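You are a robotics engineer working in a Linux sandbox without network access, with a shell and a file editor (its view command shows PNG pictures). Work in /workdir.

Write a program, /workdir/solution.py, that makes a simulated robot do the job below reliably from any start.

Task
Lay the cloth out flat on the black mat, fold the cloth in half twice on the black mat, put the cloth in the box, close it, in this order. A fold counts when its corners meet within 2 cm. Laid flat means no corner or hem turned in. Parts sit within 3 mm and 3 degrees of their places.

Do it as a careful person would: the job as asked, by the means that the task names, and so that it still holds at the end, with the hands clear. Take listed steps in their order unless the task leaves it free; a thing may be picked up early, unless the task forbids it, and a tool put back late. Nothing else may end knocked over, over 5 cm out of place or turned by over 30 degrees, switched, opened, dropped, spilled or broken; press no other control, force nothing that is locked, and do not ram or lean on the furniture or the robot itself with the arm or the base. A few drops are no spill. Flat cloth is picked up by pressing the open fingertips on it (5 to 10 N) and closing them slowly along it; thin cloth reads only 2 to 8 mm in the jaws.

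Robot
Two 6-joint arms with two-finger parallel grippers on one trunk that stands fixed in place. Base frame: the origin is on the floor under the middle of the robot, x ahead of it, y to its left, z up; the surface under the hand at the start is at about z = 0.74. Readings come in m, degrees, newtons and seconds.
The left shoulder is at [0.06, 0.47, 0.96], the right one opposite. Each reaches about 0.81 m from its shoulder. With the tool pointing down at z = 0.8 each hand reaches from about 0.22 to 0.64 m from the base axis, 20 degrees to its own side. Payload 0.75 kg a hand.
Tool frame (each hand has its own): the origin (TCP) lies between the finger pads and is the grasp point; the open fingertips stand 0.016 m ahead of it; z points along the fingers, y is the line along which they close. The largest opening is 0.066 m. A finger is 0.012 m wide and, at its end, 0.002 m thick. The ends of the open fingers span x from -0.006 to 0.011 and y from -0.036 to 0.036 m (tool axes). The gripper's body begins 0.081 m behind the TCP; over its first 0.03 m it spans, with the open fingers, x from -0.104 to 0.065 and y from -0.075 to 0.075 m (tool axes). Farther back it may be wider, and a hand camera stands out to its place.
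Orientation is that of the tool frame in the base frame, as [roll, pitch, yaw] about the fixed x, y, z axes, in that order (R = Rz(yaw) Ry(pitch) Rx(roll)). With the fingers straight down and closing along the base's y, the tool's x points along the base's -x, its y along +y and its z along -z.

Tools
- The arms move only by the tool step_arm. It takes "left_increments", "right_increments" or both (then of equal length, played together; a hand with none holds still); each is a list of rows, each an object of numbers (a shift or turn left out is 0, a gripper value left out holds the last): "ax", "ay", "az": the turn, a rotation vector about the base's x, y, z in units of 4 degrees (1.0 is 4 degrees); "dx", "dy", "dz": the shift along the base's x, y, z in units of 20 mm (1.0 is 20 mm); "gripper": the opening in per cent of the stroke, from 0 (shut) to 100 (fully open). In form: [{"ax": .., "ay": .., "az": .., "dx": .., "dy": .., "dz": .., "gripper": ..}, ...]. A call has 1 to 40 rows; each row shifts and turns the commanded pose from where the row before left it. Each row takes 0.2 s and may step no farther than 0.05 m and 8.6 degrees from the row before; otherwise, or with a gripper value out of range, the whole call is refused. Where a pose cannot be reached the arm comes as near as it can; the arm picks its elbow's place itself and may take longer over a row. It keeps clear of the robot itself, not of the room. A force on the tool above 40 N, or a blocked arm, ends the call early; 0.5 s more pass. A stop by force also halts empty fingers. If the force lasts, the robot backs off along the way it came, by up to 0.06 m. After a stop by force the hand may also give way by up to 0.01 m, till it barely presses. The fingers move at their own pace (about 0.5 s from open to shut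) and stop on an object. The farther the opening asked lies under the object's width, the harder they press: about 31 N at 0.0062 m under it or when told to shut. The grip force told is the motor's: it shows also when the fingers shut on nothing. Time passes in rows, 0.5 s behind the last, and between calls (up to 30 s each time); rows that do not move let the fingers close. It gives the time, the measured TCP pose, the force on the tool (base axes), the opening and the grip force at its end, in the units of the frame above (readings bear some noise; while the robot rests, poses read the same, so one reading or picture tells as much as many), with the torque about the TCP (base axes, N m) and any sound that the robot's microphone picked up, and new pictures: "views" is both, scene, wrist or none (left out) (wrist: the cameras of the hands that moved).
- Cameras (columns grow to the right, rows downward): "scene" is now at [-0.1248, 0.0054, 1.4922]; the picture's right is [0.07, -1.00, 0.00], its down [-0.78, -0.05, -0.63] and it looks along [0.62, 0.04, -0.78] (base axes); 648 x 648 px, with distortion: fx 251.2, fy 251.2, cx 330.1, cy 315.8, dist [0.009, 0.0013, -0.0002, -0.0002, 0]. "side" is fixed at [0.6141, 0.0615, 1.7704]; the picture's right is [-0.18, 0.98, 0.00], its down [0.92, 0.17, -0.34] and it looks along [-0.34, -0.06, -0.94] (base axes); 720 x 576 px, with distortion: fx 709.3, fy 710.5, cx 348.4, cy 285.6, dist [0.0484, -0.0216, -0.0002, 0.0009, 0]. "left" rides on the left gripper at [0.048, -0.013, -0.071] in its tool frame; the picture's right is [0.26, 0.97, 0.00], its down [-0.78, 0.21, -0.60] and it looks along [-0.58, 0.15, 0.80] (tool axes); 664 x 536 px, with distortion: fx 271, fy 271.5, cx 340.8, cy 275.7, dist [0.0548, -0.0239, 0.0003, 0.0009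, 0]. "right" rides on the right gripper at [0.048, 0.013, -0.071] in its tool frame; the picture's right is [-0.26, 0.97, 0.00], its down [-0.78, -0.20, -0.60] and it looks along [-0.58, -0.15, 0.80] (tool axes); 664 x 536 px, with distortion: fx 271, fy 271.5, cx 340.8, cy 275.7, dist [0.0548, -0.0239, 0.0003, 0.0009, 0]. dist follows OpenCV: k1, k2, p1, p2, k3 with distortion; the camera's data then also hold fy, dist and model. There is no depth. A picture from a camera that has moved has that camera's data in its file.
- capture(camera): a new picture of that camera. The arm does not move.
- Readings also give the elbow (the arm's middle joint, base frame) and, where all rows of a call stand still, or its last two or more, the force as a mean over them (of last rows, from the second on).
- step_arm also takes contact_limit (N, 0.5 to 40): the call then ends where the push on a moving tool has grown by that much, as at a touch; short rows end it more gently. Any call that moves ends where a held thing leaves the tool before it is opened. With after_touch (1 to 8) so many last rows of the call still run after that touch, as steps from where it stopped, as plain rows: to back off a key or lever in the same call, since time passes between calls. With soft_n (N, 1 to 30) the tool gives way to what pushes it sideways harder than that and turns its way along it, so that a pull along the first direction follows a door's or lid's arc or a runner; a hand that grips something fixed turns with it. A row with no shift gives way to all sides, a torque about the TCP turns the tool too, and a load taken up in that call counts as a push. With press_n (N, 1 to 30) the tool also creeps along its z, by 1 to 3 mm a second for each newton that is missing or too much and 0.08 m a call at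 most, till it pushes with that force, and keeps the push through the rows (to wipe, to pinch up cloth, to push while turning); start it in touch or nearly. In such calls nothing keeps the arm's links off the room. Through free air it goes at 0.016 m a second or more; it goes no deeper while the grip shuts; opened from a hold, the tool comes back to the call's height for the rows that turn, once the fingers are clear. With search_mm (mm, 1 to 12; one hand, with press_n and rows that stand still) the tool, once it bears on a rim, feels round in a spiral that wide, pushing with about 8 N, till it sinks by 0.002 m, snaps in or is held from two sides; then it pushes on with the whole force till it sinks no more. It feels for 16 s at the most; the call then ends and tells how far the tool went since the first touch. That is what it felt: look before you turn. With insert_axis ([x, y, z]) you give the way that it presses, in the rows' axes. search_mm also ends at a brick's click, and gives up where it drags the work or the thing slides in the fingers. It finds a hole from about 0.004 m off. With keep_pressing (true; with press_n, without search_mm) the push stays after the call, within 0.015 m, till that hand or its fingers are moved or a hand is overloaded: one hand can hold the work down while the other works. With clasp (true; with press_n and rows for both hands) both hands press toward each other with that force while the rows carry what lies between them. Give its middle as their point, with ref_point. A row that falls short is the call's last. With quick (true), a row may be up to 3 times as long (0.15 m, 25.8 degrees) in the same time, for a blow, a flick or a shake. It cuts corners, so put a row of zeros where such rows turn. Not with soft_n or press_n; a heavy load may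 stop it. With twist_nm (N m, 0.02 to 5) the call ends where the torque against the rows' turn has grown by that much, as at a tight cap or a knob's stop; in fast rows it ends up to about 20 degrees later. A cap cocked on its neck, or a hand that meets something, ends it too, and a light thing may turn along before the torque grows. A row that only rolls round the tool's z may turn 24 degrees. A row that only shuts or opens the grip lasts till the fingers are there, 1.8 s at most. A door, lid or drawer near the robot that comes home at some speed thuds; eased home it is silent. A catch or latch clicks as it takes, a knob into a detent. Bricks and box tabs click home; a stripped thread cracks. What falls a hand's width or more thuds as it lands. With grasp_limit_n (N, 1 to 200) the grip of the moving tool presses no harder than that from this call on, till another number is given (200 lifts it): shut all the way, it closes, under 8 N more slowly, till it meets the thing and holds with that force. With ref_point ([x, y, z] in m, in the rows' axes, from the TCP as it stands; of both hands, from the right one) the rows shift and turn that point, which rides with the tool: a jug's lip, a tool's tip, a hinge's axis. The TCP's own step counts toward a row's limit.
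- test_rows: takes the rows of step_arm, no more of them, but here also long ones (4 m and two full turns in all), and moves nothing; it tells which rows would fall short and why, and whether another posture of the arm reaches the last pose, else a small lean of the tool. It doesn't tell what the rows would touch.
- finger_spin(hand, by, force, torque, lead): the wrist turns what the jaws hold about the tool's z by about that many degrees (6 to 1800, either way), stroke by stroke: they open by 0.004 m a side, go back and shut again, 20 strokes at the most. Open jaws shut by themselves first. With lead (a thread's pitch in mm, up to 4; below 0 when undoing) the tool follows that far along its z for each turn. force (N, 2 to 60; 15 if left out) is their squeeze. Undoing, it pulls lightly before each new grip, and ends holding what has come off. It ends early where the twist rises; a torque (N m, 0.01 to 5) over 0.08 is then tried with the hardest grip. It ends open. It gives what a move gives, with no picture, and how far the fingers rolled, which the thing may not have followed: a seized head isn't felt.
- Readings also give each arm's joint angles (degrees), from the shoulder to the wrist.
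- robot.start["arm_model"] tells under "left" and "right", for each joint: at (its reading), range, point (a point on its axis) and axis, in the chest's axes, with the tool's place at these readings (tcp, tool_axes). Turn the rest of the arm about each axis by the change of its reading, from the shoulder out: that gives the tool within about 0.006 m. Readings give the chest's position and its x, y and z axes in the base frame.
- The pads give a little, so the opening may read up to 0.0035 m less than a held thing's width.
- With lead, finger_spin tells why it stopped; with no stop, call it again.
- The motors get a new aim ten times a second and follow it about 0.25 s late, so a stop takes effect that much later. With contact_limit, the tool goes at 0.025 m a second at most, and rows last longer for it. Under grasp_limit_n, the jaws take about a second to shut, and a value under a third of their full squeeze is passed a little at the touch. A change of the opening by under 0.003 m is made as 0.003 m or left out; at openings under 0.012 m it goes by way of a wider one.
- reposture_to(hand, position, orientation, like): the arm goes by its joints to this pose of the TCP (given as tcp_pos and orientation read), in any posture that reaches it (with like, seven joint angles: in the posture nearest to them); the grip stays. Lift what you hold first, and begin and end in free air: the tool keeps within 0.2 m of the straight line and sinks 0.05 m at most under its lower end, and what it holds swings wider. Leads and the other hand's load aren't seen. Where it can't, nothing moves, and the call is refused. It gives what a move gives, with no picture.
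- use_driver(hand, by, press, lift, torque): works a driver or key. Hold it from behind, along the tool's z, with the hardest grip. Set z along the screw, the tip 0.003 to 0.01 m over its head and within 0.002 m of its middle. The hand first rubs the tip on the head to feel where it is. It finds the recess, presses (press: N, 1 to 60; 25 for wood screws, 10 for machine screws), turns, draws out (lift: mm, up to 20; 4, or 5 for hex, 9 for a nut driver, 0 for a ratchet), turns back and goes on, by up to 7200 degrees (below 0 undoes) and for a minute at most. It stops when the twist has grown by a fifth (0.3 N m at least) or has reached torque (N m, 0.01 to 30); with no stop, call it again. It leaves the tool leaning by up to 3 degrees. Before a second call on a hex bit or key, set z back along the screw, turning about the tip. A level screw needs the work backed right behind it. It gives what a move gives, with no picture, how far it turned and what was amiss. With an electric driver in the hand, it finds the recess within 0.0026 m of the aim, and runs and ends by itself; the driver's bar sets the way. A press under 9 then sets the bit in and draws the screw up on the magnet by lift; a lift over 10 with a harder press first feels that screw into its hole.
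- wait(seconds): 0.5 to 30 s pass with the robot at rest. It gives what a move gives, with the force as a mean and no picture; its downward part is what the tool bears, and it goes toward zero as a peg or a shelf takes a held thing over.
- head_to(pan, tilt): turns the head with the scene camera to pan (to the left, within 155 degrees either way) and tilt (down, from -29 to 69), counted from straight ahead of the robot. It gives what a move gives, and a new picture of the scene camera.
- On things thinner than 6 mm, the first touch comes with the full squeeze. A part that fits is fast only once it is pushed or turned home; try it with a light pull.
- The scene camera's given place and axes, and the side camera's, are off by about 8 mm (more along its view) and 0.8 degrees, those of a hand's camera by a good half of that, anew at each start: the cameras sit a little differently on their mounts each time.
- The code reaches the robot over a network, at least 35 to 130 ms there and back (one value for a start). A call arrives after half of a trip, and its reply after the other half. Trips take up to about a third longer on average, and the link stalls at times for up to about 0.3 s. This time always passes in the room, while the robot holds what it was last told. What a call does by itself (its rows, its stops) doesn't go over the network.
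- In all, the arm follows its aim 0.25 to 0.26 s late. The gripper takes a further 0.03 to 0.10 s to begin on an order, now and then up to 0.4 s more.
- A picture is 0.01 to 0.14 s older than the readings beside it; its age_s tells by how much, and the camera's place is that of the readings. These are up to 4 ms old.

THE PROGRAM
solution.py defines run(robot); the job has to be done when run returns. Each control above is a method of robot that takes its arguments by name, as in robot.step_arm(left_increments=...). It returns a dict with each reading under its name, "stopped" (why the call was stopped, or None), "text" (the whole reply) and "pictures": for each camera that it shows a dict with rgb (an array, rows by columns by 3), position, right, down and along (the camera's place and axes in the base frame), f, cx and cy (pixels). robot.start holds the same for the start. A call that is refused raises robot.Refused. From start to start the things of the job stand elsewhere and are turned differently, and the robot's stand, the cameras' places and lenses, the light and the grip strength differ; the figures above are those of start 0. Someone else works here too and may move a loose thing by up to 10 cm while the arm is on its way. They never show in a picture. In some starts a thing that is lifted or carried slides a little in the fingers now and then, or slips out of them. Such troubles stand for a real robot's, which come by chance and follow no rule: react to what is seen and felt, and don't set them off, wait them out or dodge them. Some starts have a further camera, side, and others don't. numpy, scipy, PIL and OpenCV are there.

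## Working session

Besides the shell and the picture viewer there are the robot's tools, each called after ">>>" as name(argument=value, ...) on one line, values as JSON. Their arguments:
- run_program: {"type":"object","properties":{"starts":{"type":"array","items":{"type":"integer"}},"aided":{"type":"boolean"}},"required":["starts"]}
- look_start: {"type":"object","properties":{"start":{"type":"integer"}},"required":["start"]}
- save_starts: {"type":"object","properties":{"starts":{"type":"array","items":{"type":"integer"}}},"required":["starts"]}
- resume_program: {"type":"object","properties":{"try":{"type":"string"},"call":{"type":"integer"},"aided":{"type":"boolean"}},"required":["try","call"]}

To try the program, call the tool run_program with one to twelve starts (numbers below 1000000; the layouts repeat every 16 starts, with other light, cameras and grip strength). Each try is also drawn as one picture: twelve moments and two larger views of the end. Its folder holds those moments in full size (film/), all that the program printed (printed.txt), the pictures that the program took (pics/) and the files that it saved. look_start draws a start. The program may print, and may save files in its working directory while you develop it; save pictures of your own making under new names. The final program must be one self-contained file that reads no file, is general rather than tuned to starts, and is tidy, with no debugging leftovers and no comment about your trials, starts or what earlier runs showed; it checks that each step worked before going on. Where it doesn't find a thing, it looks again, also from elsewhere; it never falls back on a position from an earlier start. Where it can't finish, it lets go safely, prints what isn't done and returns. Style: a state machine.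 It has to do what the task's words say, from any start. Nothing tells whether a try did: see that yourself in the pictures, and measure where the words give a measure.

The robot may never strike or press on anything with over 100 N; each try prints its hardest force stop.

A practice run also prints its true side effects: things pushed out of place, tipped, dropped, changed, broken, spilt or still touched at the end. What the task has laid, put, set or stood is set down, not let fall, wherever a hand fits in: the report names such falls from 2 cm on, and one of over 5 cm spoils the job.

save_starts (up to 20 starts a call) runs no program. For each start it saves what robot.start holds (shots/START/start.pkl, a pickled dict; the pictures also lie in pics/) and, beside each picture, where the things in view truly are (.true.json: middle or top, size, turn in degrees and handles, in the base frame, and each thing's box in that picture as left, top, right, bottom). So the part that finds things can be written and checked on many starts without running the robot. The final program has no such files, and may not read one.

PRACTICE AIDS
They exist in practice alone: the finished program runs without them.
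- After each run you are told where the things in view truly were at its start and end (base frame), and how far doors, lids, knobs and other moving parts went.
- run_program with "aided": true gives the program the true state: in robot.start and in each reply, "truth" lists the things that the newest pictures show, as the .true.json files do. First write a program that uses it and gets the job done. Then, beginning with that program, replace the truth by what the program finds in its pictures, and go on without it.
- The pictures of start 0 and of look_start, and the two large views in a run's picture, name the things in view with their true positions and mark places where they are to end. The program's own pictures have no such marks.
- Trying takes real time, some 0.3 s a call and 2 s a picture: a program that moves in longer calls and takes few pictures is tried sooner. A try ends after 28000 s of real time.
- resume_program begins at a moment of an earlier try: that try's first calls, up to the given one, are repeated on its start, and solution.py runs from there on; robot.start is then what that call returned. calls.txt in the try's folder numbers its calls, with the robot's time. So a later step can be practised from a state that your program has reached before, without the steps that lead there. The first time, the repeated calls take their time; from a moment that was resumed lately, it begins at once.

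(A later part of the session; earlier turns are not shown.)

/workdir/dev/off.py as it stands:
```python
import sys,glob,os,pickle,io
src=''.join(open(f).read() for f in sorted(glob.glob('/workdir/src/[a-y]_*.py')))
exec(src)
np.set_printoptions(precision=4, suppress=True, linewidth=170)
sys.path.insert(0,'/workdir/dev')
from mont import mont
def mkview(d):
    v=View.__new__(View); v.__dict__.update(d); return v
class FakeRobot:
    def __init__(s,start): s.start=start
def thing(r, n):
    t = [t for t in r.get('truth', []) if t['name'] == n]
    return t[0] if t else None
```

```bash
cd /workdir && cat src/c_rigid.py; cat dev/obs.py dev/sh.py dev/cyc.py dev/lg dev/mont.py; ls runs/015_start7; ls runs/015_start7/film; cat runs/015_start7/log.txt | head -60
```

```text
# ---------------------------------------------------------------- box and lid in pictures

def mat_colour(view):
    """Median colour of the dark, grey pixels on the table."""
    xs, ys = np.meshgrid(np.linspace(0.26, 0.8, 50), np.linspace(-0.55, 0.55, 90))
    values, seen = sample(view, view.rgb, np.c_[xs.ravel(), ys.ravel(), np.full(xs.size, TABLE)])
    values = values[seen & (values.max(1) - values.min(1) < 0.3 * values.max(1))]
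    if len(values) < 20:
        return np.full(3, 70.0)
    return np.median(values[values.sum(1) <= np.percentile(values.sum(1), 45)], axis=0)


def balanced(view):
    """The picture in units of the mat's colour."""
    if not hasattr(view, "relative"):
        view.relative = (view.rgb / np.maximum(mat_colour(view), 8.0)).astype(np.float32)
    return view.relative


def sample(view, image, points):
    """Values of the image at these points in space, and which of them are in plain view."""
    pixels = view.project(points)
    height, width = view.free.shape
    seen = ((np.asarray(points).reshape(-1, 3) - view.C) @ view.R[:, 2] > 0.02)
    seen &= (pixels > 1).all(1) & (pixels < [width - 2, height - 2]).all(1)
    pixels = np.where(seen[:, None], pixels, 0.0)
    seen &= view.free[pixels[:, 1].astype(int), pixels[:, 0].astype(int)]
    planes = [image] if image.ndim == 2 else [image[..., k] for k in range(image.shape[2])]
    values = [ndimage.map_coordinates(plane, pixels.T[::-1], order=1, output=float) for plane in planes]
    return (values[0] if image.ndim == 2 else np.stack(values, 1)), seen


def score_image(view, kind):
    """Near 1 on the lid or the box, near 0 on the mat."""
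    im = balanced(view)
    if kind == "lid":
        return np.clip((im[..., 2] - np.maximum(im[..., 0], 0.8 * im[..., 1]) - 0.15) / 1.0, 0, 1.6)
    return np.clip(im.min(2) - 0.8 * (im.max(2) - im.min(2)) - 0.6, 0, 2.0)


def block(kind, place, foot=TABLE):
    """Corners of the lid's plate or of the box."""
    heights = LID_PLATE if kind == "lid" else (0.0, BOX_HEIGHT)
    return np.array([at_height(c, foot + z) for z in heights for c in square(np.asarray(place), BOX_HALF)])


def trace(view, score, vertices, reach, pose=None):
    """Edge points near the outline of a block: (normalised point, first vertex, second vertex)."""
    C, R = view.C, view.R
    if pose is not None:
        view.C, view.R = pose
    ring = ConvexHull(view.project(vertices)).vertices
    middle = view.project(vertices.mean(0))[0]
    found = [np.zeros((0, 4))]
    offsets = np.arange(-reach, reach + 0.01, 0.5)
    smooth = cv2.GaussianBlur(np.minimum(score, 1.0) if reach > 5 else score, (0, 0), 0.6 + reach / 30)
    for a, b in zip(ring, np.roll(ring, -1)):
        upright = norm(vertices[a] - vertices[b]) < 0.1
        in_shadow = max(a, b) < 4 and norm(vertices[4] - vertices[0]) > 0.02
        if upright or in_shadow:
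            continue
        along = np.linspace(0.06, 0.94, 24)[:, None]
        points = vertices[a] + (vertices[b] - vertices[a]) * along
        _, seen = sample(view, smooth, points)
        pixels = view.project(points)
        normals = np.array([unit(across(t)) for t in np.gradient(pixels, axis=0)])
        normals *= np.sign(((pixels - middle) * normals).sum(1))[:, None]
        line = pixels[:, None] + normals[:, None] * offsets[None, :, None]
        at = [line[..., 1], line[..., 0]]
        drop = -np.gradient(ndimage.map_coordinates(smooth, at, order=1, mode="nearest"), axis=1)
        drop *= ndimage.map_coordinates(view.free.astype(np.uint8), at, order=0)
        for i in np.flatnonzero(seen):
            k = int(drop[i].argmax())
            near = slice(max(0, k - 4), k + 5)
            if drop[i, near].sum() > 0.2 and 0 < k < len(offsets) - 1:
                weights = np.maximum(drop[i, near] - 0.3 * drop[i, k], 0)
                edge = pixels[i] + normals[i] * (weights @ offsets[near] / weights.sum())
                found.append(np.r_[view.normalised(edge)[0], a, b][None])
    view.C, view.R = C, R
    return np.vstack(found)


def misfit(pose, vertices, edge, f):
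    """Distances in pixels from traced edge points to the block's edges."""
    c = (vertices - pose[0]) @ pose[1]
    lines = np.cross(c[edge[:, 2].astype(int)], c[edge[:, 3].astype(int)])
    return f * ((lines[:, :2] * edge[:, :2]).sum(1) + lines[:, 2]) / np.hypot(lines[:, 0], lines[:, 1])


def lock_on(view, kind, place):
    """Traces a block's outline although the camera's pose is only roughly known."""
    score, vertices = score_image(view, kind), block(kind, place)
    reaches = (48, 24, 10, 4) if view.q is not None else (4,)
    shift = np.zeros(6)

    def pose(x):
        return view.C + x[:3] / 1000, turn(x[3:]) @ view.R

    for reach in reaches:
        edge = trace(view, score, vertices, reach, pose(shift))
        if len(edge) < 16:
            return edge[:0]
        spread = max(0.5, reach / 8)
        shift = least_squares(lambda x: np.r_[misfit(pose(x), vertices, edge, view.f) / spread, x[:3] / 30, x[3:] / 6],
                              shift, loss="cauchy").x
    return edge[np.abs(misfit(pose(shift), vertices, edge, view.f)) < 1.2]


def fit_place(views, kind, place, reaches, foot=TABLE):
    """The place (x, y, yaw) of the lid or box that fits calibrated views, and how much of its outline agrees."""
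    place = np.array(place, float)
    scores = [score_image(view, kind) for view in views]
    scale = np.array([0.001, 0.001, 0.5])

    def errors(x):
        vertices = block(kind, place + x * scale, foot)
        return np.concatenate([misfit((v.C, v.R), vertices, e, v.f) for v, e in zip(views, edges)])

    for reach in reaches:
        edges = [trace(v, s, block(kind, place, foot), reach) for v, s in zip(views, scores)]
        if sum(map(len, edges)) < 16:
            return place, 0
        step = least_squares(lambda x: np.r_[errors(x) / max(0.5, reach / 6), x / 50], np.zeros(3), loss="cauchy").x
        good = int((np.abs(errors(step)) < 1.5).sum())
        place = place + step * scale
    return place, good


def search_block(view, kind):
    """Rough place of the lid or the box anywhere on the table, or None."""
    cell = 0.006
    xs, ys = np.meshgrid(np.arange(0.06, 0.96, cell), np.arange(-0.78, 0.78, cell), indexing="ij")
    height = TABLE + (LID_PLATE[1] if kind == "lid" else BOX_HEIGHT / 2)
    values, seen = sample(view, np.minimum(score_image(view, kind), 1.0), np.c_[xs.ravel(), ys.ravel(), np.full(xs.size, height)])
    top = (values * seen).reshape(xs.shape).astype(np.float32)
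    grid = np.stack(np.meshgrid(*[np.arange(-36, 37) * cell] * 2, indexing="ij"), -1)
    allowed = (xs > 0.24) & (xs < 0.78) & (np.abs(ys) < 0.58)
    best = (0.0, None)
    for yaw in np.arange(0, 90, 5.0):
        u, v = grid @ direction(yaw), grid @ across(direction(yaw))
        means = [cv2.filter2D(top, -1, (k / k.sum()).astype(np.float32)) for k in
                 [(np.abs(u) < 0.104) & (np.abs(v) < 0.104)] +
                 [(np.abs(a - 0.135) < 0.02) & (np.abs(b) < 0.108) for a, b in ((u, v), (-u, v), (v, u), (-v, u))]]
        around = np.sort(means[1:], axis=0)
        contrast = (means[0] - 0.2 * around[3] - 0.5 * around[2] - 0.15 * (around[1] + around[0])) * allowed
        k = np.unravel_index(contrast.argmax(), contrast.shape)
        if contrast[k] > best[0]:
            best = (contrast[k], np.array([xs[k], ys[k], yaw]))
    return best[1] if best[0] > 0.3 else None


def handle_heading(views, place, foot=TABLE):
    """Heading of the lid's handle: its top is lighter than what lies close around it."""
    lengthwise = np.r_[-0.026:-0.0139:7j, 0.014:0.026:7j]
    contrasts = []
    for yaw in (place[2], place[2] + 90.0):
        u, v = direction(yaw), across(direction(yaw))
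        total = 0.0
        for view in views:
            light = np.log(view.rgb.mean(2) + 4.0)
            lines = [sample(view, light, [at_height(place[:2] + a * u + b * v, foot + LID_HEIGHT) for a in lengthwise])
                     for b in (-0.013, -0.004, 0.004, 0.013)]
            seen = np.all([line[1] for line in lines], axis=0)
            total += ((lines[1][0] + lines[2][0] - lines[0][0] - lines[3][0]) * seen).sum()
        contrasts.append(total)
    return place[2] + 90.0 * int(np.argmax(contrasts))


def calibrate(rig, sightings, places):
    """Fits the arms' and cameras' errors, and the places of box and lid, to their outlines.

    sightings are (kind, view); returns the places and, for each sighting, whether it agrees.
    """
    joint, mount, base = [1.2, 0.7, 0.7, 2.0, 2.0, 2.0], [4, 4, 7, 0.5, 0.5, 0.5], [7, 5, 3]
    spread = np.r_[joint, mount, base, joint, mount, base, [8, 8, 12, 0.9, 0.9, 0.9], [60, 60, 15] * 2]

    def apply(x):
        x = x * spread
        rig.arms["left"].correct(x[:15])
        rig.arms["right"].correct(x[15:30])
        rig.scene_error = x[30:36]
        return {kind: places[kind] + y * [0.001, 0.001, 1] for kind, y in (("lid", x[36:39]), ("box", x[39:]))}

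    def errors(x):
        blocks = {kind: block(kind, place) for kind, place in apply(x).items()}
        return [misfit(rig.pose_of(view), blocks[kind], edge, view.f) for (kind, view), edge in zip(sightings, edges)]

    def solve(x, scale):
        return least_squares(lambda x: np.concatenate(errors(x) + [x * 0.7]), x, loss="cauchy", f_scale=scale, max_nfev=15).x

    x = np.zeros(len(spread))
    apply(x)
    edges = [lock_on(rig.place_view(view), kind, places[kind])[::2]
             if view.name in ("scene", NEAREST_HAND[kind]) else np.zeros((0, 4)) for kind, view in sightings]
    for scale in (15.0, 4.0, 1.5):
        x = solve(x, scale)
    for reach, scale in ((16, 2.0), (7, 1.0), (4, 0.8)):
        found = apply(x)
        edges = [trace(rig.place_view(view), score_image(view, kind), block(kind, found[kind]), min(reach, 16 if view.q is not None else 4))
                 for kind, view in sightings]
        x = solve(x, scale)
    agrees = [int((np.abs(e) < 1.0).sum()) >= max(14, 0.6 * len(e)) for e in errors(x)]
    found = apply(x)
    rig.take(rig.reply)
    return found, agrees

exec(open('/workdir/dev/off.py').read())
def load(f):
    d=pickle.load(open(f,'rb')); d['views']=[mkview(v) for v in d['views']]; return d
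def mosaic(views,c,half=0.21,px=420,z=0.743):
    g=np.stack(np.meshgrid(np.linspace(half,-half,px),np.linspace(half,-half,px),indexing='ij'),-1).reshape(-1,2)+c
    P=np.c_[g,np.full(len(g),z)]; best=np.full(len(g),1e9); out=np.zeros((len(g),3))
    for v in views:
        im=balanced(v); val,seen=sample(v,im,P); gain=2.9/np.median(im[yellowness(v)>0.3][:,0]) if (yellowness(v)>0.3).sum()>50 else 1
        cost=np.linalg.norm(P[:,:2]-v.C[:2],axis=1)+(5 if v.name=='scene' else 0); cost[~seen]=1e9
        k=cost<best; out[k]=val[k]*gain; best[k]=cost[k]
    return np.clip(out*72,0,255).reshape(px,px,3)[...,::-1].astype(np.uint8).copy(), lambda p:(int((half-(p[1]-c[1]))/(2*half)*px),int((half-(p[0]-c[0]))/(2*half)*px))
if __name__=='__main__':
    ims=[]
    for r in sys.argv[1:]:
        fs=sorted(glob.glob('/workdir/runs/%s/obs*.pkl'%r))[:6] if not r.endswith('pkl') else [r]
        for f in fs:
            d=load(f); o=Outline(d['views']); c=(o.points.min(0)+o.points.max(0))/2
            im,px=mosaic(d['views'],c,px=320)
            if d['truth']:
                for i,p in enumerate(d['truth']['own_corners']): cv2.circle(im,px(p),3,(0,0,255),-1); cv2.putText(im,str(i),px(p),0,0.5,(255,255,255),1)
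                cv2.putText(im,'%s %s %.2f'%(f.split('/')[-2][4:],f[-6:-4],d['truth']['lies_open']),(3,14),0,0.5,(255,255,255),1)
            ims.append(im)
        while len(ims)%6 and not r.endswith('pkl'): ims.append(np.zeros_like(ims[0]))
    while len(ims)%6: ims.append(np.zeros_like(ims[0]))
    cv2.imwrite('/workdir/view/m.png',np.vstack([np.hstack(ims[i:i+6]) for i in range(0,len(ims),6)]))
import sys,glob,cv2,numpy as np
run=sys.argv[1]; cols=int(sys.argv[2]); w=int(sys.argv[3]); sel=eval('np.s_[%s]'%sys.argv[4]) if len(sys.argv)>4 else slice(None)
f=sorted(glob.glob('/workdir/runs/%s/shot*.png'%run),key=lambda x:int(x.split('shot')[-1][:-4]))[sel]
ims=[cv2.imread(x) for x in f]; h=int(w*ims[0].shape[0]/ims[0].shape[1]); out=[]
for im in ims:
    s=min(w/im.shape[1],h/im.shape[0]); im=cv2.resize(im,None,fx=s,fy=s,interpolation=cv2.INTER_AREA if s<1 else cv2.INTER_CUBIC); c=np.zeros((h,w,3),np.uint8); c[:im.shape[0],:im.shape[1]]=im[:h,:w]; out.append(c)
while len(out)%cols: out.append(np.zeros_like(out[0]))
cv2.imwrite('/workdir/view/m.png',np.vstack([np.hstack(out[i:i+cols]) for i in range(0,len(out),cols)])); print(len(f))
import sys,glob,re
for d in sorted(glob.glob('/workdir/runs/%s_start*'%sys.argv[1]),key=lambda x:int(x.split('start')[-1])):
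    out=[];op=None
    for l in open(d+'/log.txt'):
        l=l.replace('np.float64','')
        if l.startswith('truth'):
            m=re.search(r'\]\], ([\d.]+)',l); op=m and m.group(1)
        if l.startswith('OBS'): out.append('\n   %s'%op)
        if l.startswith('PAIR'): out.append(' '.join('c%s/%smm/d%s/l%s'%m for m in re.findall(r"\(\((\d), (\d+)\), \(?([\d.]+)\)?, (\w+)\)",l))+' '+l.split()[-1])
        if l.startswith('PINCH') and 'False' in l: out.append('MISS '+re.sub(r"[{}':]|left|right",'',l[11:].strip()))
        if l.startswith(('SPAN','REPOS','TROUB')): out.append(l.strip().replace('[True, True]',''))
    print(d.split('/')[-1],' '.join(out))
#!/bin/bash
sed 's/np.float64//g; s/array//g; s/  */ /g; s/(\[ */[/g; s/\])/]/g; s/\(\.[0-9][0-9][0-9][0-9]\)[0-9]*/\1/g' "$@" | cut -c1-${W:-200}
import sys,cv2,numpy as np,glob,os
def mont(files,out,cols=3,w=500,crop=None):
    ims=[]
    for f in files:
        im=cv2.imread(f) if isinstance(f,str) else f
        if crop and isinstance(f,str) and 'scene' in f: im=im[120:450,130:530]
        h=int(w*0.807); s=min(w/im.shape[1],h/im.shape[0]); im=cv2.resize(im,None,fx=s,fy=s,interpolation=cv2.INTER_AREA if s<1 else cv2.INTER_CUBIC)
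        c=np.zeros((h,w,3),np.uint8); c[:im.shape[0],:im.shape[1]]=im[:h,:w]
        if isinstance(f,str): cv2.putText(c,os.path.basename(f)[:-4],(4,16),0,0.55,(0,0,255),2)
        ims.append(c)
    while len(ims)%cols: ims.append(np.zeros_like(ims[0]))
    cv2.imwrite(out,np.vstack([np.hstack(ims[i:i+cols]) for i in range(0,len(ims),cols)]))
if __name__=='__main__':
    cols=int(sys.argv[1]); w=int(sys.argv[2])
    mont(sys.argv[3:],'/workdir/view/m.png',cols,w,True)
calls.txt
film
film.png
log.txt
obs01.pkl
obs02.pkl
obs03.pkl
obs04.pkl
obs05.pkl
obs06.pkl
pics
printed.txt
s0.pkl
s1.pkl
s2.pkl
s3.pkl
s4.pkl
s5.pkl
shot01.png
shot02.png
shot03.png
shot04.png
solution.py
00_0s.png
01_15s.png
02_43s.png
03_74s.png
04_94s.png
05_111s.png
06_162s.png
07_195s.png
08_233s.png
09_275s.png
10_310s.png
11_365s.png
survey {'lid': array([ 0.4429, -0.4043,  0.2658]), 'box': array([ 0.4517,  0.2299, 67.1845])} [1 1 1 1 1 1 1 1 1 1 1 1 1 1 1 1 1 1 1 1]
lid grip 0.0
lid held 0.007 0.0
put margin 21.603125232024222
carried 0.007 [ 1.0281  0.8233 34.8088]
put 0.007 [-0.4985 -0.6034 -1.1887] [1.8 1.2 2.3]
lid grip 0.0
lid held 0.0173 31.4
put margin 21.603125232024222
carried 0.0173 [-0.042   2.2601 34.3235]
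put 0.0173 [-1.8106 -0.9136 -0.907 ] [ 1.9 -0.2  0.7]
truth t=-1 ([[0.339, 0.046, 0.741], [0.424, -0.017, 0.741], [0.452, -0.08, 0.758], [0.436, 0.087, 0.741]], 0.22, 0.813)
OBS 1 area 0.22 [((3, 3), np.float64(1.6)), ((0, 14), np.float64(2.1)), ((3, 132), np.float64(4.3)), ((0, 42), np.float64(5.2)), ((0, 33), np.float64(6.1)), ((1, 32), np.float64(6.5)), ((2, 79), np.float64(7.4))]
SAVED s0 time 101.9
PAIR {'left': ((3, 3), np.float64(1.6), 6), 'right': ((0, 14), np.float64(2.1), 9)} 0.091
PINCH False {'left': (0.0, 0), 'right': (0.0043, 8)}
truth t=-1 ([[0.338, 0.029, 0.744], [0.421, -0.016, 0.741], [0.446, -0.067, 0.767], [0.436, 0.087, 0.741]], 0.23, 0.807)
OBS 2 area 0.22 [((3, 3), np.float64(1.6)), ((0, 43), np.float64(2.6)), ((3, 132), np.float64(3.4)), ((0, 16), np.float64(6.6)), ((2, 82), np.float64(7.0)), ((1, 31), np.float64(7.2)), ((2, 47), np.float64(7.6))]
SAVED s1 time 143.2
PAIR {'left': ((0, 43), np.float64(2.6), 0), 'right': ((3, 3), np.float64(1.6), 27)} 0.084
  second moved [  5.79   -10.9001] 2
PINCH True {'left': (0.0041, 0), 'right': (0.0019, 31)}
    stretch 0.2046 0.0 [0.0041, 0.0022] -11.345435539165583 4.695068384314233 
    stretch 0.2193 1.3 [0.0043, 0.0022] -12.236149014865005 4.161546311520644 
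    stretch 0.2329 3.7 [0.0043, 0.0022] -13.992879821410021 6.28748729944025 
    stretch 0.2388 13.8 [0.0043, 0.0022] -17.93763147794178 12.0832490251111 
truth t=-1 ([[0.311, -0.005, 1.087], [0.343, 0.023, 0.863], [0.368, -0.247, 0.807], [0.357, -0.233, 1.073]], 0.15, 1.105)
SPAN 0.239 [True, True]
truth t=-1 ([[0.565, 0.037, 0.77], [0.367, 0.071, 0.741], [0.353, -0.245, 0.741], [0.614, -0.185, 0.746]], 0.8, 0.776)
OBS 3 area 0.87 [((1, 3), np.float64(0.9)), ((2, 2), np.float64(1.8)), ((0, 43), np.float64(5.4)), ((3, 47), np.float64(6.9))]
SAVED s2 time 213.7
PAIR {'left': ((1, 3), np.float64(0.9), 0), 'right': ((2, 2), np.float64(1.8), 0)} 0.314
PINCH True {'left': (0.0019, 1), 'right': (0.0019, 1)}
    stretch 0.2683 0.0 [0.0019, 0.0019] -10.679684498533677 5.099826413827357 
    stretch 0.2791 5.2 [0.0019, 0.0019] -14.773831602475264 7.02293569324818 
    stretch 0.2841 16.2 [0.0019, 0.0022] -18.97296159708292 12.304500029735744 
truth t=-1 ([[0.389, 0.018, 0.8], [0.357, 0.006, 1.08], [0.359, -0.278, 1.078], [0.354, -0.283, 0.805]], 0.14, 1.092)
SPAN 0.284 [True, True]
truth t=-1 ([[0.318, 0.024, 0.741], [0.583, 0.017, 0.748], [0.59, -0.27, 0.769], [0.339, -0.292, 0.745]], 0.88, 0.769)
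OBS 4 area 0.95 [((2, 24), np.float64(0.4)), ((0, 4), np.float64(1.7)), ((3, 4), np.float64(1.7)), ((1, 21), np.float64(2.7))]
SAVED s3 time 265.8
PAIR {'left': ((0, 4), np.float64(1.7), 0), 'right': ((3, 4), np.float64(1.7), 0)} 0.313
PINCH True {'left': (0.0019, 1), 'right': (0.0019, 1)}
    stretch 0.2671 0.0 [0.0019, 0.0019] -10.771915876995584 3.8868845818124518 
    stretch 0.2767 6.4 [0.0019, 0.0019] -14.174423059176066 6.9883348299949715 
    stretch 0.2824 16.7 [0.0019, 0.0019] -18.19490659463562 12.383082033875624 
truth t=-1 ([[0.353, 0.004, 1.08], [0.385, -0.009, 0.826], [0.404, -0.3, 0.817], [0.36, -0.275, 1.082]], 0.16, 1.096)
SPAN 0.282 [True, True]
truth t=-1 ([[0.576, 0.025, 0.747], [0.32, 0.006, 0.741], [0.343, -0.302, 0.741], [0.578, -0.266, 0.744]], 0.88, 0.766)
OBS 5 area 0.97 [((3, 40), np.float64(0.8)), ((0, 26), np.float64(1.6)), ((2, 2), np.float64(1.9)), ((1, 2), np.float64(2.4))]
SAVED s4 time 315.9
PAIR {'left': ((1, 2), np.float64(2.4), 0), 'right': ((2, 2), np.float64(1.9), 0)} 0.308
PINCH True {'left': (0.0019, 0), 'right': (0.0019, 1)}
    stretch 0.2667 0.0 [0.0019, 0.0019] -11.986292293408638 4.994440974099114 
    stretch 0.2789 3.7 [0.0019, 0.0019] -13.079598286346728 6.883714517379517 
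    stretch 0.2839 14.8 [0.0019, 0.0019] -17.969668671316917 10.66081505322087 
truth t=-1 ([[0.388, 0.015, 0.805], [0.353, 0.004, 1.082], [0.361, -0.278, 1.079], [0.383, -0.279, 0.81]], 0.13, 1.094)
SPAN 0.284 [True, True]
truth t=-1 ([[0.314, 0.019, 0.741], [0.609, 0.017, 0.756], [0.64, -0.267, 0.763], [0.34, -0.283, 0.741]], 0.97, 0.763)
OBS 6 area 1.05 [((2, 11), np.float64(0.6)), ((0, 2), np.float64(2.3)), ((3, 4), np.float64(3.9)), ((1, 14), np.float64(6.0)), ((1, 25), np.float64(7.1))]
```

View /workdir/start0/pics/000_side.png

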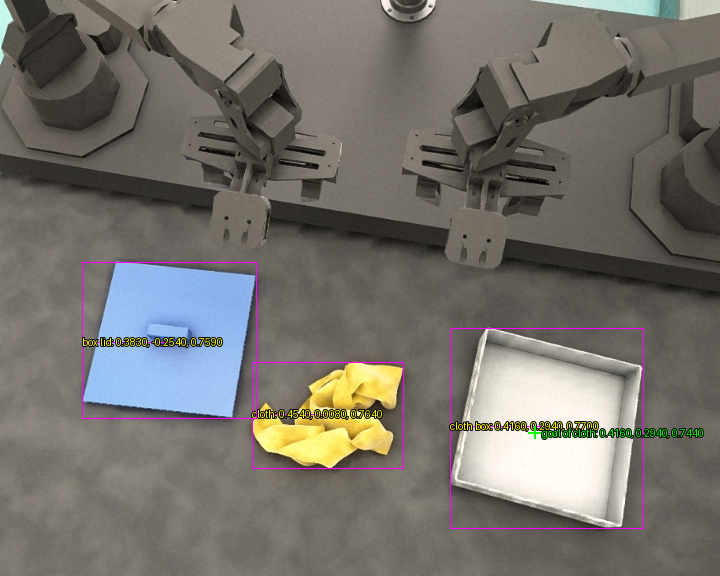

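```bash
cd /workdir && cat dev/off.py && python3 dev/obs.py 015_start7 015_start2 015_start0 && python3 dev/cyc.py 015
```

```text
import sys,glob,os,pickle,io
src=''.join(open(f).read() for f in sorted(glob.glob('/workdir/src/[a-y]_*.py')))
exec(src)
np.set_printoptions(precision=4, suppress=True, linewidth=170)
sys.path.insert(0,'/workdir/dev')
from mont import mont
def mkview(d):
    v=View.__new__(View); v.__dict__.update(d); return v
class FakeRobot:
    def __init__(s,start): s.start=start
def thing(r, n):
    t = [t for t in r.get('truth', []) if t['name'] == n]
    return t[0] if t else None
015_start0 
   0.21 c0/6mm/d1.4/l0 c2/6mm/d2.5/l0 0.197 SPAN 0.371  
   0.5 c0/8mm/d1.1/l45 c2/12mm/d1.8/l3 0.399 SPAN 0.406  
   0.54 c0/7mm/d1.1/l21 c1/14mm/d6.0/l0 0.288 SPAN 0.26  
   0.84 c0/29mm/d1.4/l21 c3/1mm/d1.1/l9 0.285 SPAN 0.243  
   0.65 c0/34mm/d0.6/l27 c3/29mm/d0.4/l21 0.247 SPAN 0.212  
   0.68 c1/8mm/d3.9/l0 c2/0mm/d2.2/l0 0.285 SPAN 0.241 
015_start1 
   0.2 c0/15mm/d2.2/l0 c2/34mm/d2.6/l0 0.21 SPAN 0.257  
   0.24 c1/5mm/d0.9/l18 c2/27mm/d2.9/l30 0.265 SPAN 0.254  
   0.64 c1/13mm/d1.6/l21 c3/2mm/d2.5/l0 0.324 SPAN 0.389  
   0.53 c1/11mm/d1.5/l27 c0/12mm/d7.2/l0 0.275 SPAN 0.234  
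   0.61 c2/53mm/d3.3/l0 c0/31mm/d0.7/l18 0.341 SPAN 0.338  
   0.45 c1/12mm/d3.6/l24 c0/14mm/d1.6/l9 0.249 SPAN 0.231 
015_start2 
   0.27 c0/4mm/d2.1/l6 c2/10mm/d2.0/l0 0.188 SPAN 0.377  
   0.53 c0/19mm/d1.9/l42 c1/7mm/d5.2/l0 0.309 SPAN 0.27  
   0.82 c0/5mm/d2.8/l45 c1/39mm/d2.6/l6 0.282 SPAN 0.248  
   0.85 c0/10mm/d2.6/l39 c1/43mm/d1.8/l9 0.286 SPAN 0.274  
   0.85 c1/40mm/d0.8/lNone c2/2mm/d2.1/l0 0.269 REPOSITION 
   0.78 c0/15mm/d2.0/l57 c1/39mm/d0.9/l0 0.278 SPAN 0.269 
015_start3 
   0.22 c0/12mm/d2.5/l6 c2/6mm/d4.1/l0 0.2 SPAN 0.384  
   0.4 c0/6mm/d2.7/l27 c1/5mm/d3.4/l0 0.259 SPAN 0.244  
   0.68 c1/43mm/d1.3/lNone c2/4mm/d1.4/l0 0.247 REPOSITION 
   0.64 c0/46mm/d1.4/l45 c1/43mm/d1.3/l0 0.238 SPAN 0.244  
   0.76 c3/3mm/d2.9/l0 c2/4mm/d2.1/l0 0.307 SPAN 0.276  
   0.82 c3/36mm/d0.9/l15 c2/28mm/d1.0/l15 0.311 SPAN 0.272 
015_start4 
   0.18 c0/3mm/d2.7/l0 c2/5mm/d4.1/l0 0.181 SPAN 0.355  
   0.31 c3/3mm/d3.1/l18 c2/15mm/d2.9/l21 0.236 SPAN 0.22  
   0.41 c3/40mm/d2.6/l24 c0/1mm/d1.6/l18 0.263 SPAN 0.212  
   0.71 c2/3mm/d2.1/l0 c0/44mm/d1.5/l27 0.366 SPAN 0.364  
   0.4 c2/37mm/d2.8/l15 c1/5mm/d4.4/l21 0.264 SPAN 0.227  
   0.35 c2/53mm/d2.2/l30 c1/43mm/d0.5/l21 0.248 SPAN 0.228 
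015_start5 
   0.25 c0/9mm/d2.9/l0 c2/124mm/d1.1/lNone 0.251 REPOSITION 
   0.31 c3/7mm/d2.7/l12 c0/22mm/d4.5/l0 0.195 MISS  (0.002, 1),  (0.0, 0) 
   0.32 c0/21mm/d3.9/l0 c2/60mm/d5.0/l15 0.253 SPAN 0.333  
   0.37 c3/8mm/d2.8/lNone c2/74mm/d3.4/l3 0.257 REPOSITION 
   0.27 c0/7mm/d2.8/l42 c2/10mm/d2.4/l0 0.363 SPAN 0.383  
   0.35 c1/17mm/d6.2/lNone c2/51mm/d2.3/l0 0.21 REPOSITION
015_start6 
   0.19 c0/0mm/d1.6/l0 c2/4mm/d4.0/l0 0.194 SPAN 0.373  
   0.41 c0/33mm/d1.4/l36 c1/1mm/d1.9/l0 0.267 SPAN 0.249  
   0.67 c0/55mm/d3.7/l36 c1/29mm/d1.5/l9 0.264 SPAN 0.222  
   0.62 c2/2mm/d2.6/l39 c1/28mm/d2.0/l15 0.269 SPAN 0.235  
   0.68 c2/44mm/d1.6/l39 c1/12mm/d3.1/l15 0.249 SPAN 0.215  
   0.71 c3/0mm/d1.9/l0 c0/8mm/d2.3/l0 0.282 SPAN 0.245 
015_start7 
   0.22 c3/3mm/d1.6/l6 c0/14mm/d2.1/l9 0.091 MISS  (0.0, 0),  (0.0043, 8) 
   0.23 c0/43mm/d2.6/l0 c3/3mm/d1.6/l27 0.084 SPAN 0.239  
   0.8 c1/3mm/d0.9/l0 c2/2mm/d1.8/l0 0.314 SPAN 0.284  
   0.88 c0/4mm/d1.7/l0 c3/4mm/d1.7/l0 0.313 SPAN 0.282  
   0.88 c1/2mm/d2.4/l0 c2/2mm/d1.9/l0 0.308 SPAN 0.284  
   0.97
015_start9 
   0.2 c0/40mm/d3.9/l6 c2/3mm/d3.9/l18 0.143 SPAN 0.407  
   0.48 c0/7mm/d3.6/lNone c1/4mm/d3.3/l0 0.313 REPOSITION 
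   0.69 c0/5mm/d0.9/l12 c3/131mm/d4.8/l0 0.14 SPAN 0.264  
   0.63 c0/9mm/d0.6/l51 c3/5mm/d1.2/l0 0.276 MISS  (0.0026, 45),  (0.0, 1) 
   0.61 c3/5mm/d1.3/l21 c2/35mm/d1.5/l0 0.262 SPAN 0.236  
   0.69 c3/24mm/d3.5/l48 c0/4mm/d0.8/l0 0.275 MISS  (0.0039, 35),  (0.0, 0)
015_start10 
   0.19 c0/9mm/d2.1/l0 c2/29mm/d2.4/l3 0.207 SPAN 0.358  
   0.48 c0/11mm/d1.5/lNone c1/9mm/d3.9/l0 0.284 REPOSITION 
   0.73 c0/6mm/d1.2/l0 c1/8mm/d5.9/l0 0.291 SPAN 0.271  
   0.86 c3/6mm/d2.3/l0 c2/7mm/d1.9/l0 0.31 SPAN 0.281  
   0.84 c3/51mm/d1.6/lNone c2/30mm/d1.1/l6 0.304 REPOSITION 
   0.44 c0/8mm/d2.0/l0 c3/39mm/d1.2/l3 0.228 SPAN 0.226 
015_start11 
   0.23 c3/2mm/d2.3/l9 c0/21mm/d1.8/l9 0.126 SPAN 0.272  
   0.63 c3/27mm/d0.8/l33 c0/129mm/d1.4/l12 0.292 SPAN 0.319  
   0.7 c2/6mm/d2.3/l3 c1/10mm/d2.2/l0 0.306 SPAN 0.276  
   0.88 c2/24mm/d0.9/l27 c1/40mm/d2.3/l12 0.3 MISS  (0.0, 28),  (0.0031, 13) 
   0.87 c2/21mm/d1.6/l33 c3/4mm/d3.0/l3 0.263 SPAN 0.227  
   0.83 c1/5mm/d2.4/l0 c0/7mm/d1.9/l0 0.306 SPAN 0.284 
015_start13 
   0.21 c3/63mm/d2.2/l48 c2/9mm/d4.1/l0 0.18 MISS  (0.0019, 30),  (0.0, 1) 
   0.24 c3/29mm/d2.2/l3 c1/34mm/d1.3/l0 0.178 SPAN 0.33  
   0.54 c0/8mm/d1.2/l24 c1/94mm/d3.9/l0 0.192 SPAN 0.209  
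   0.71 c3/7mm/d3.2/l0 c2/23mm/d0.9/l0 0.265 SPAN 0.241  
   0.75 c0/9mm/d3.0/l0 c1/10mm/d2.7/l0 0.301 SPAN 0.268  
   0.87 c1/41mm/d0.9/lNone c2/12mm/d1.7/l0 0.262 REPOSITION
```

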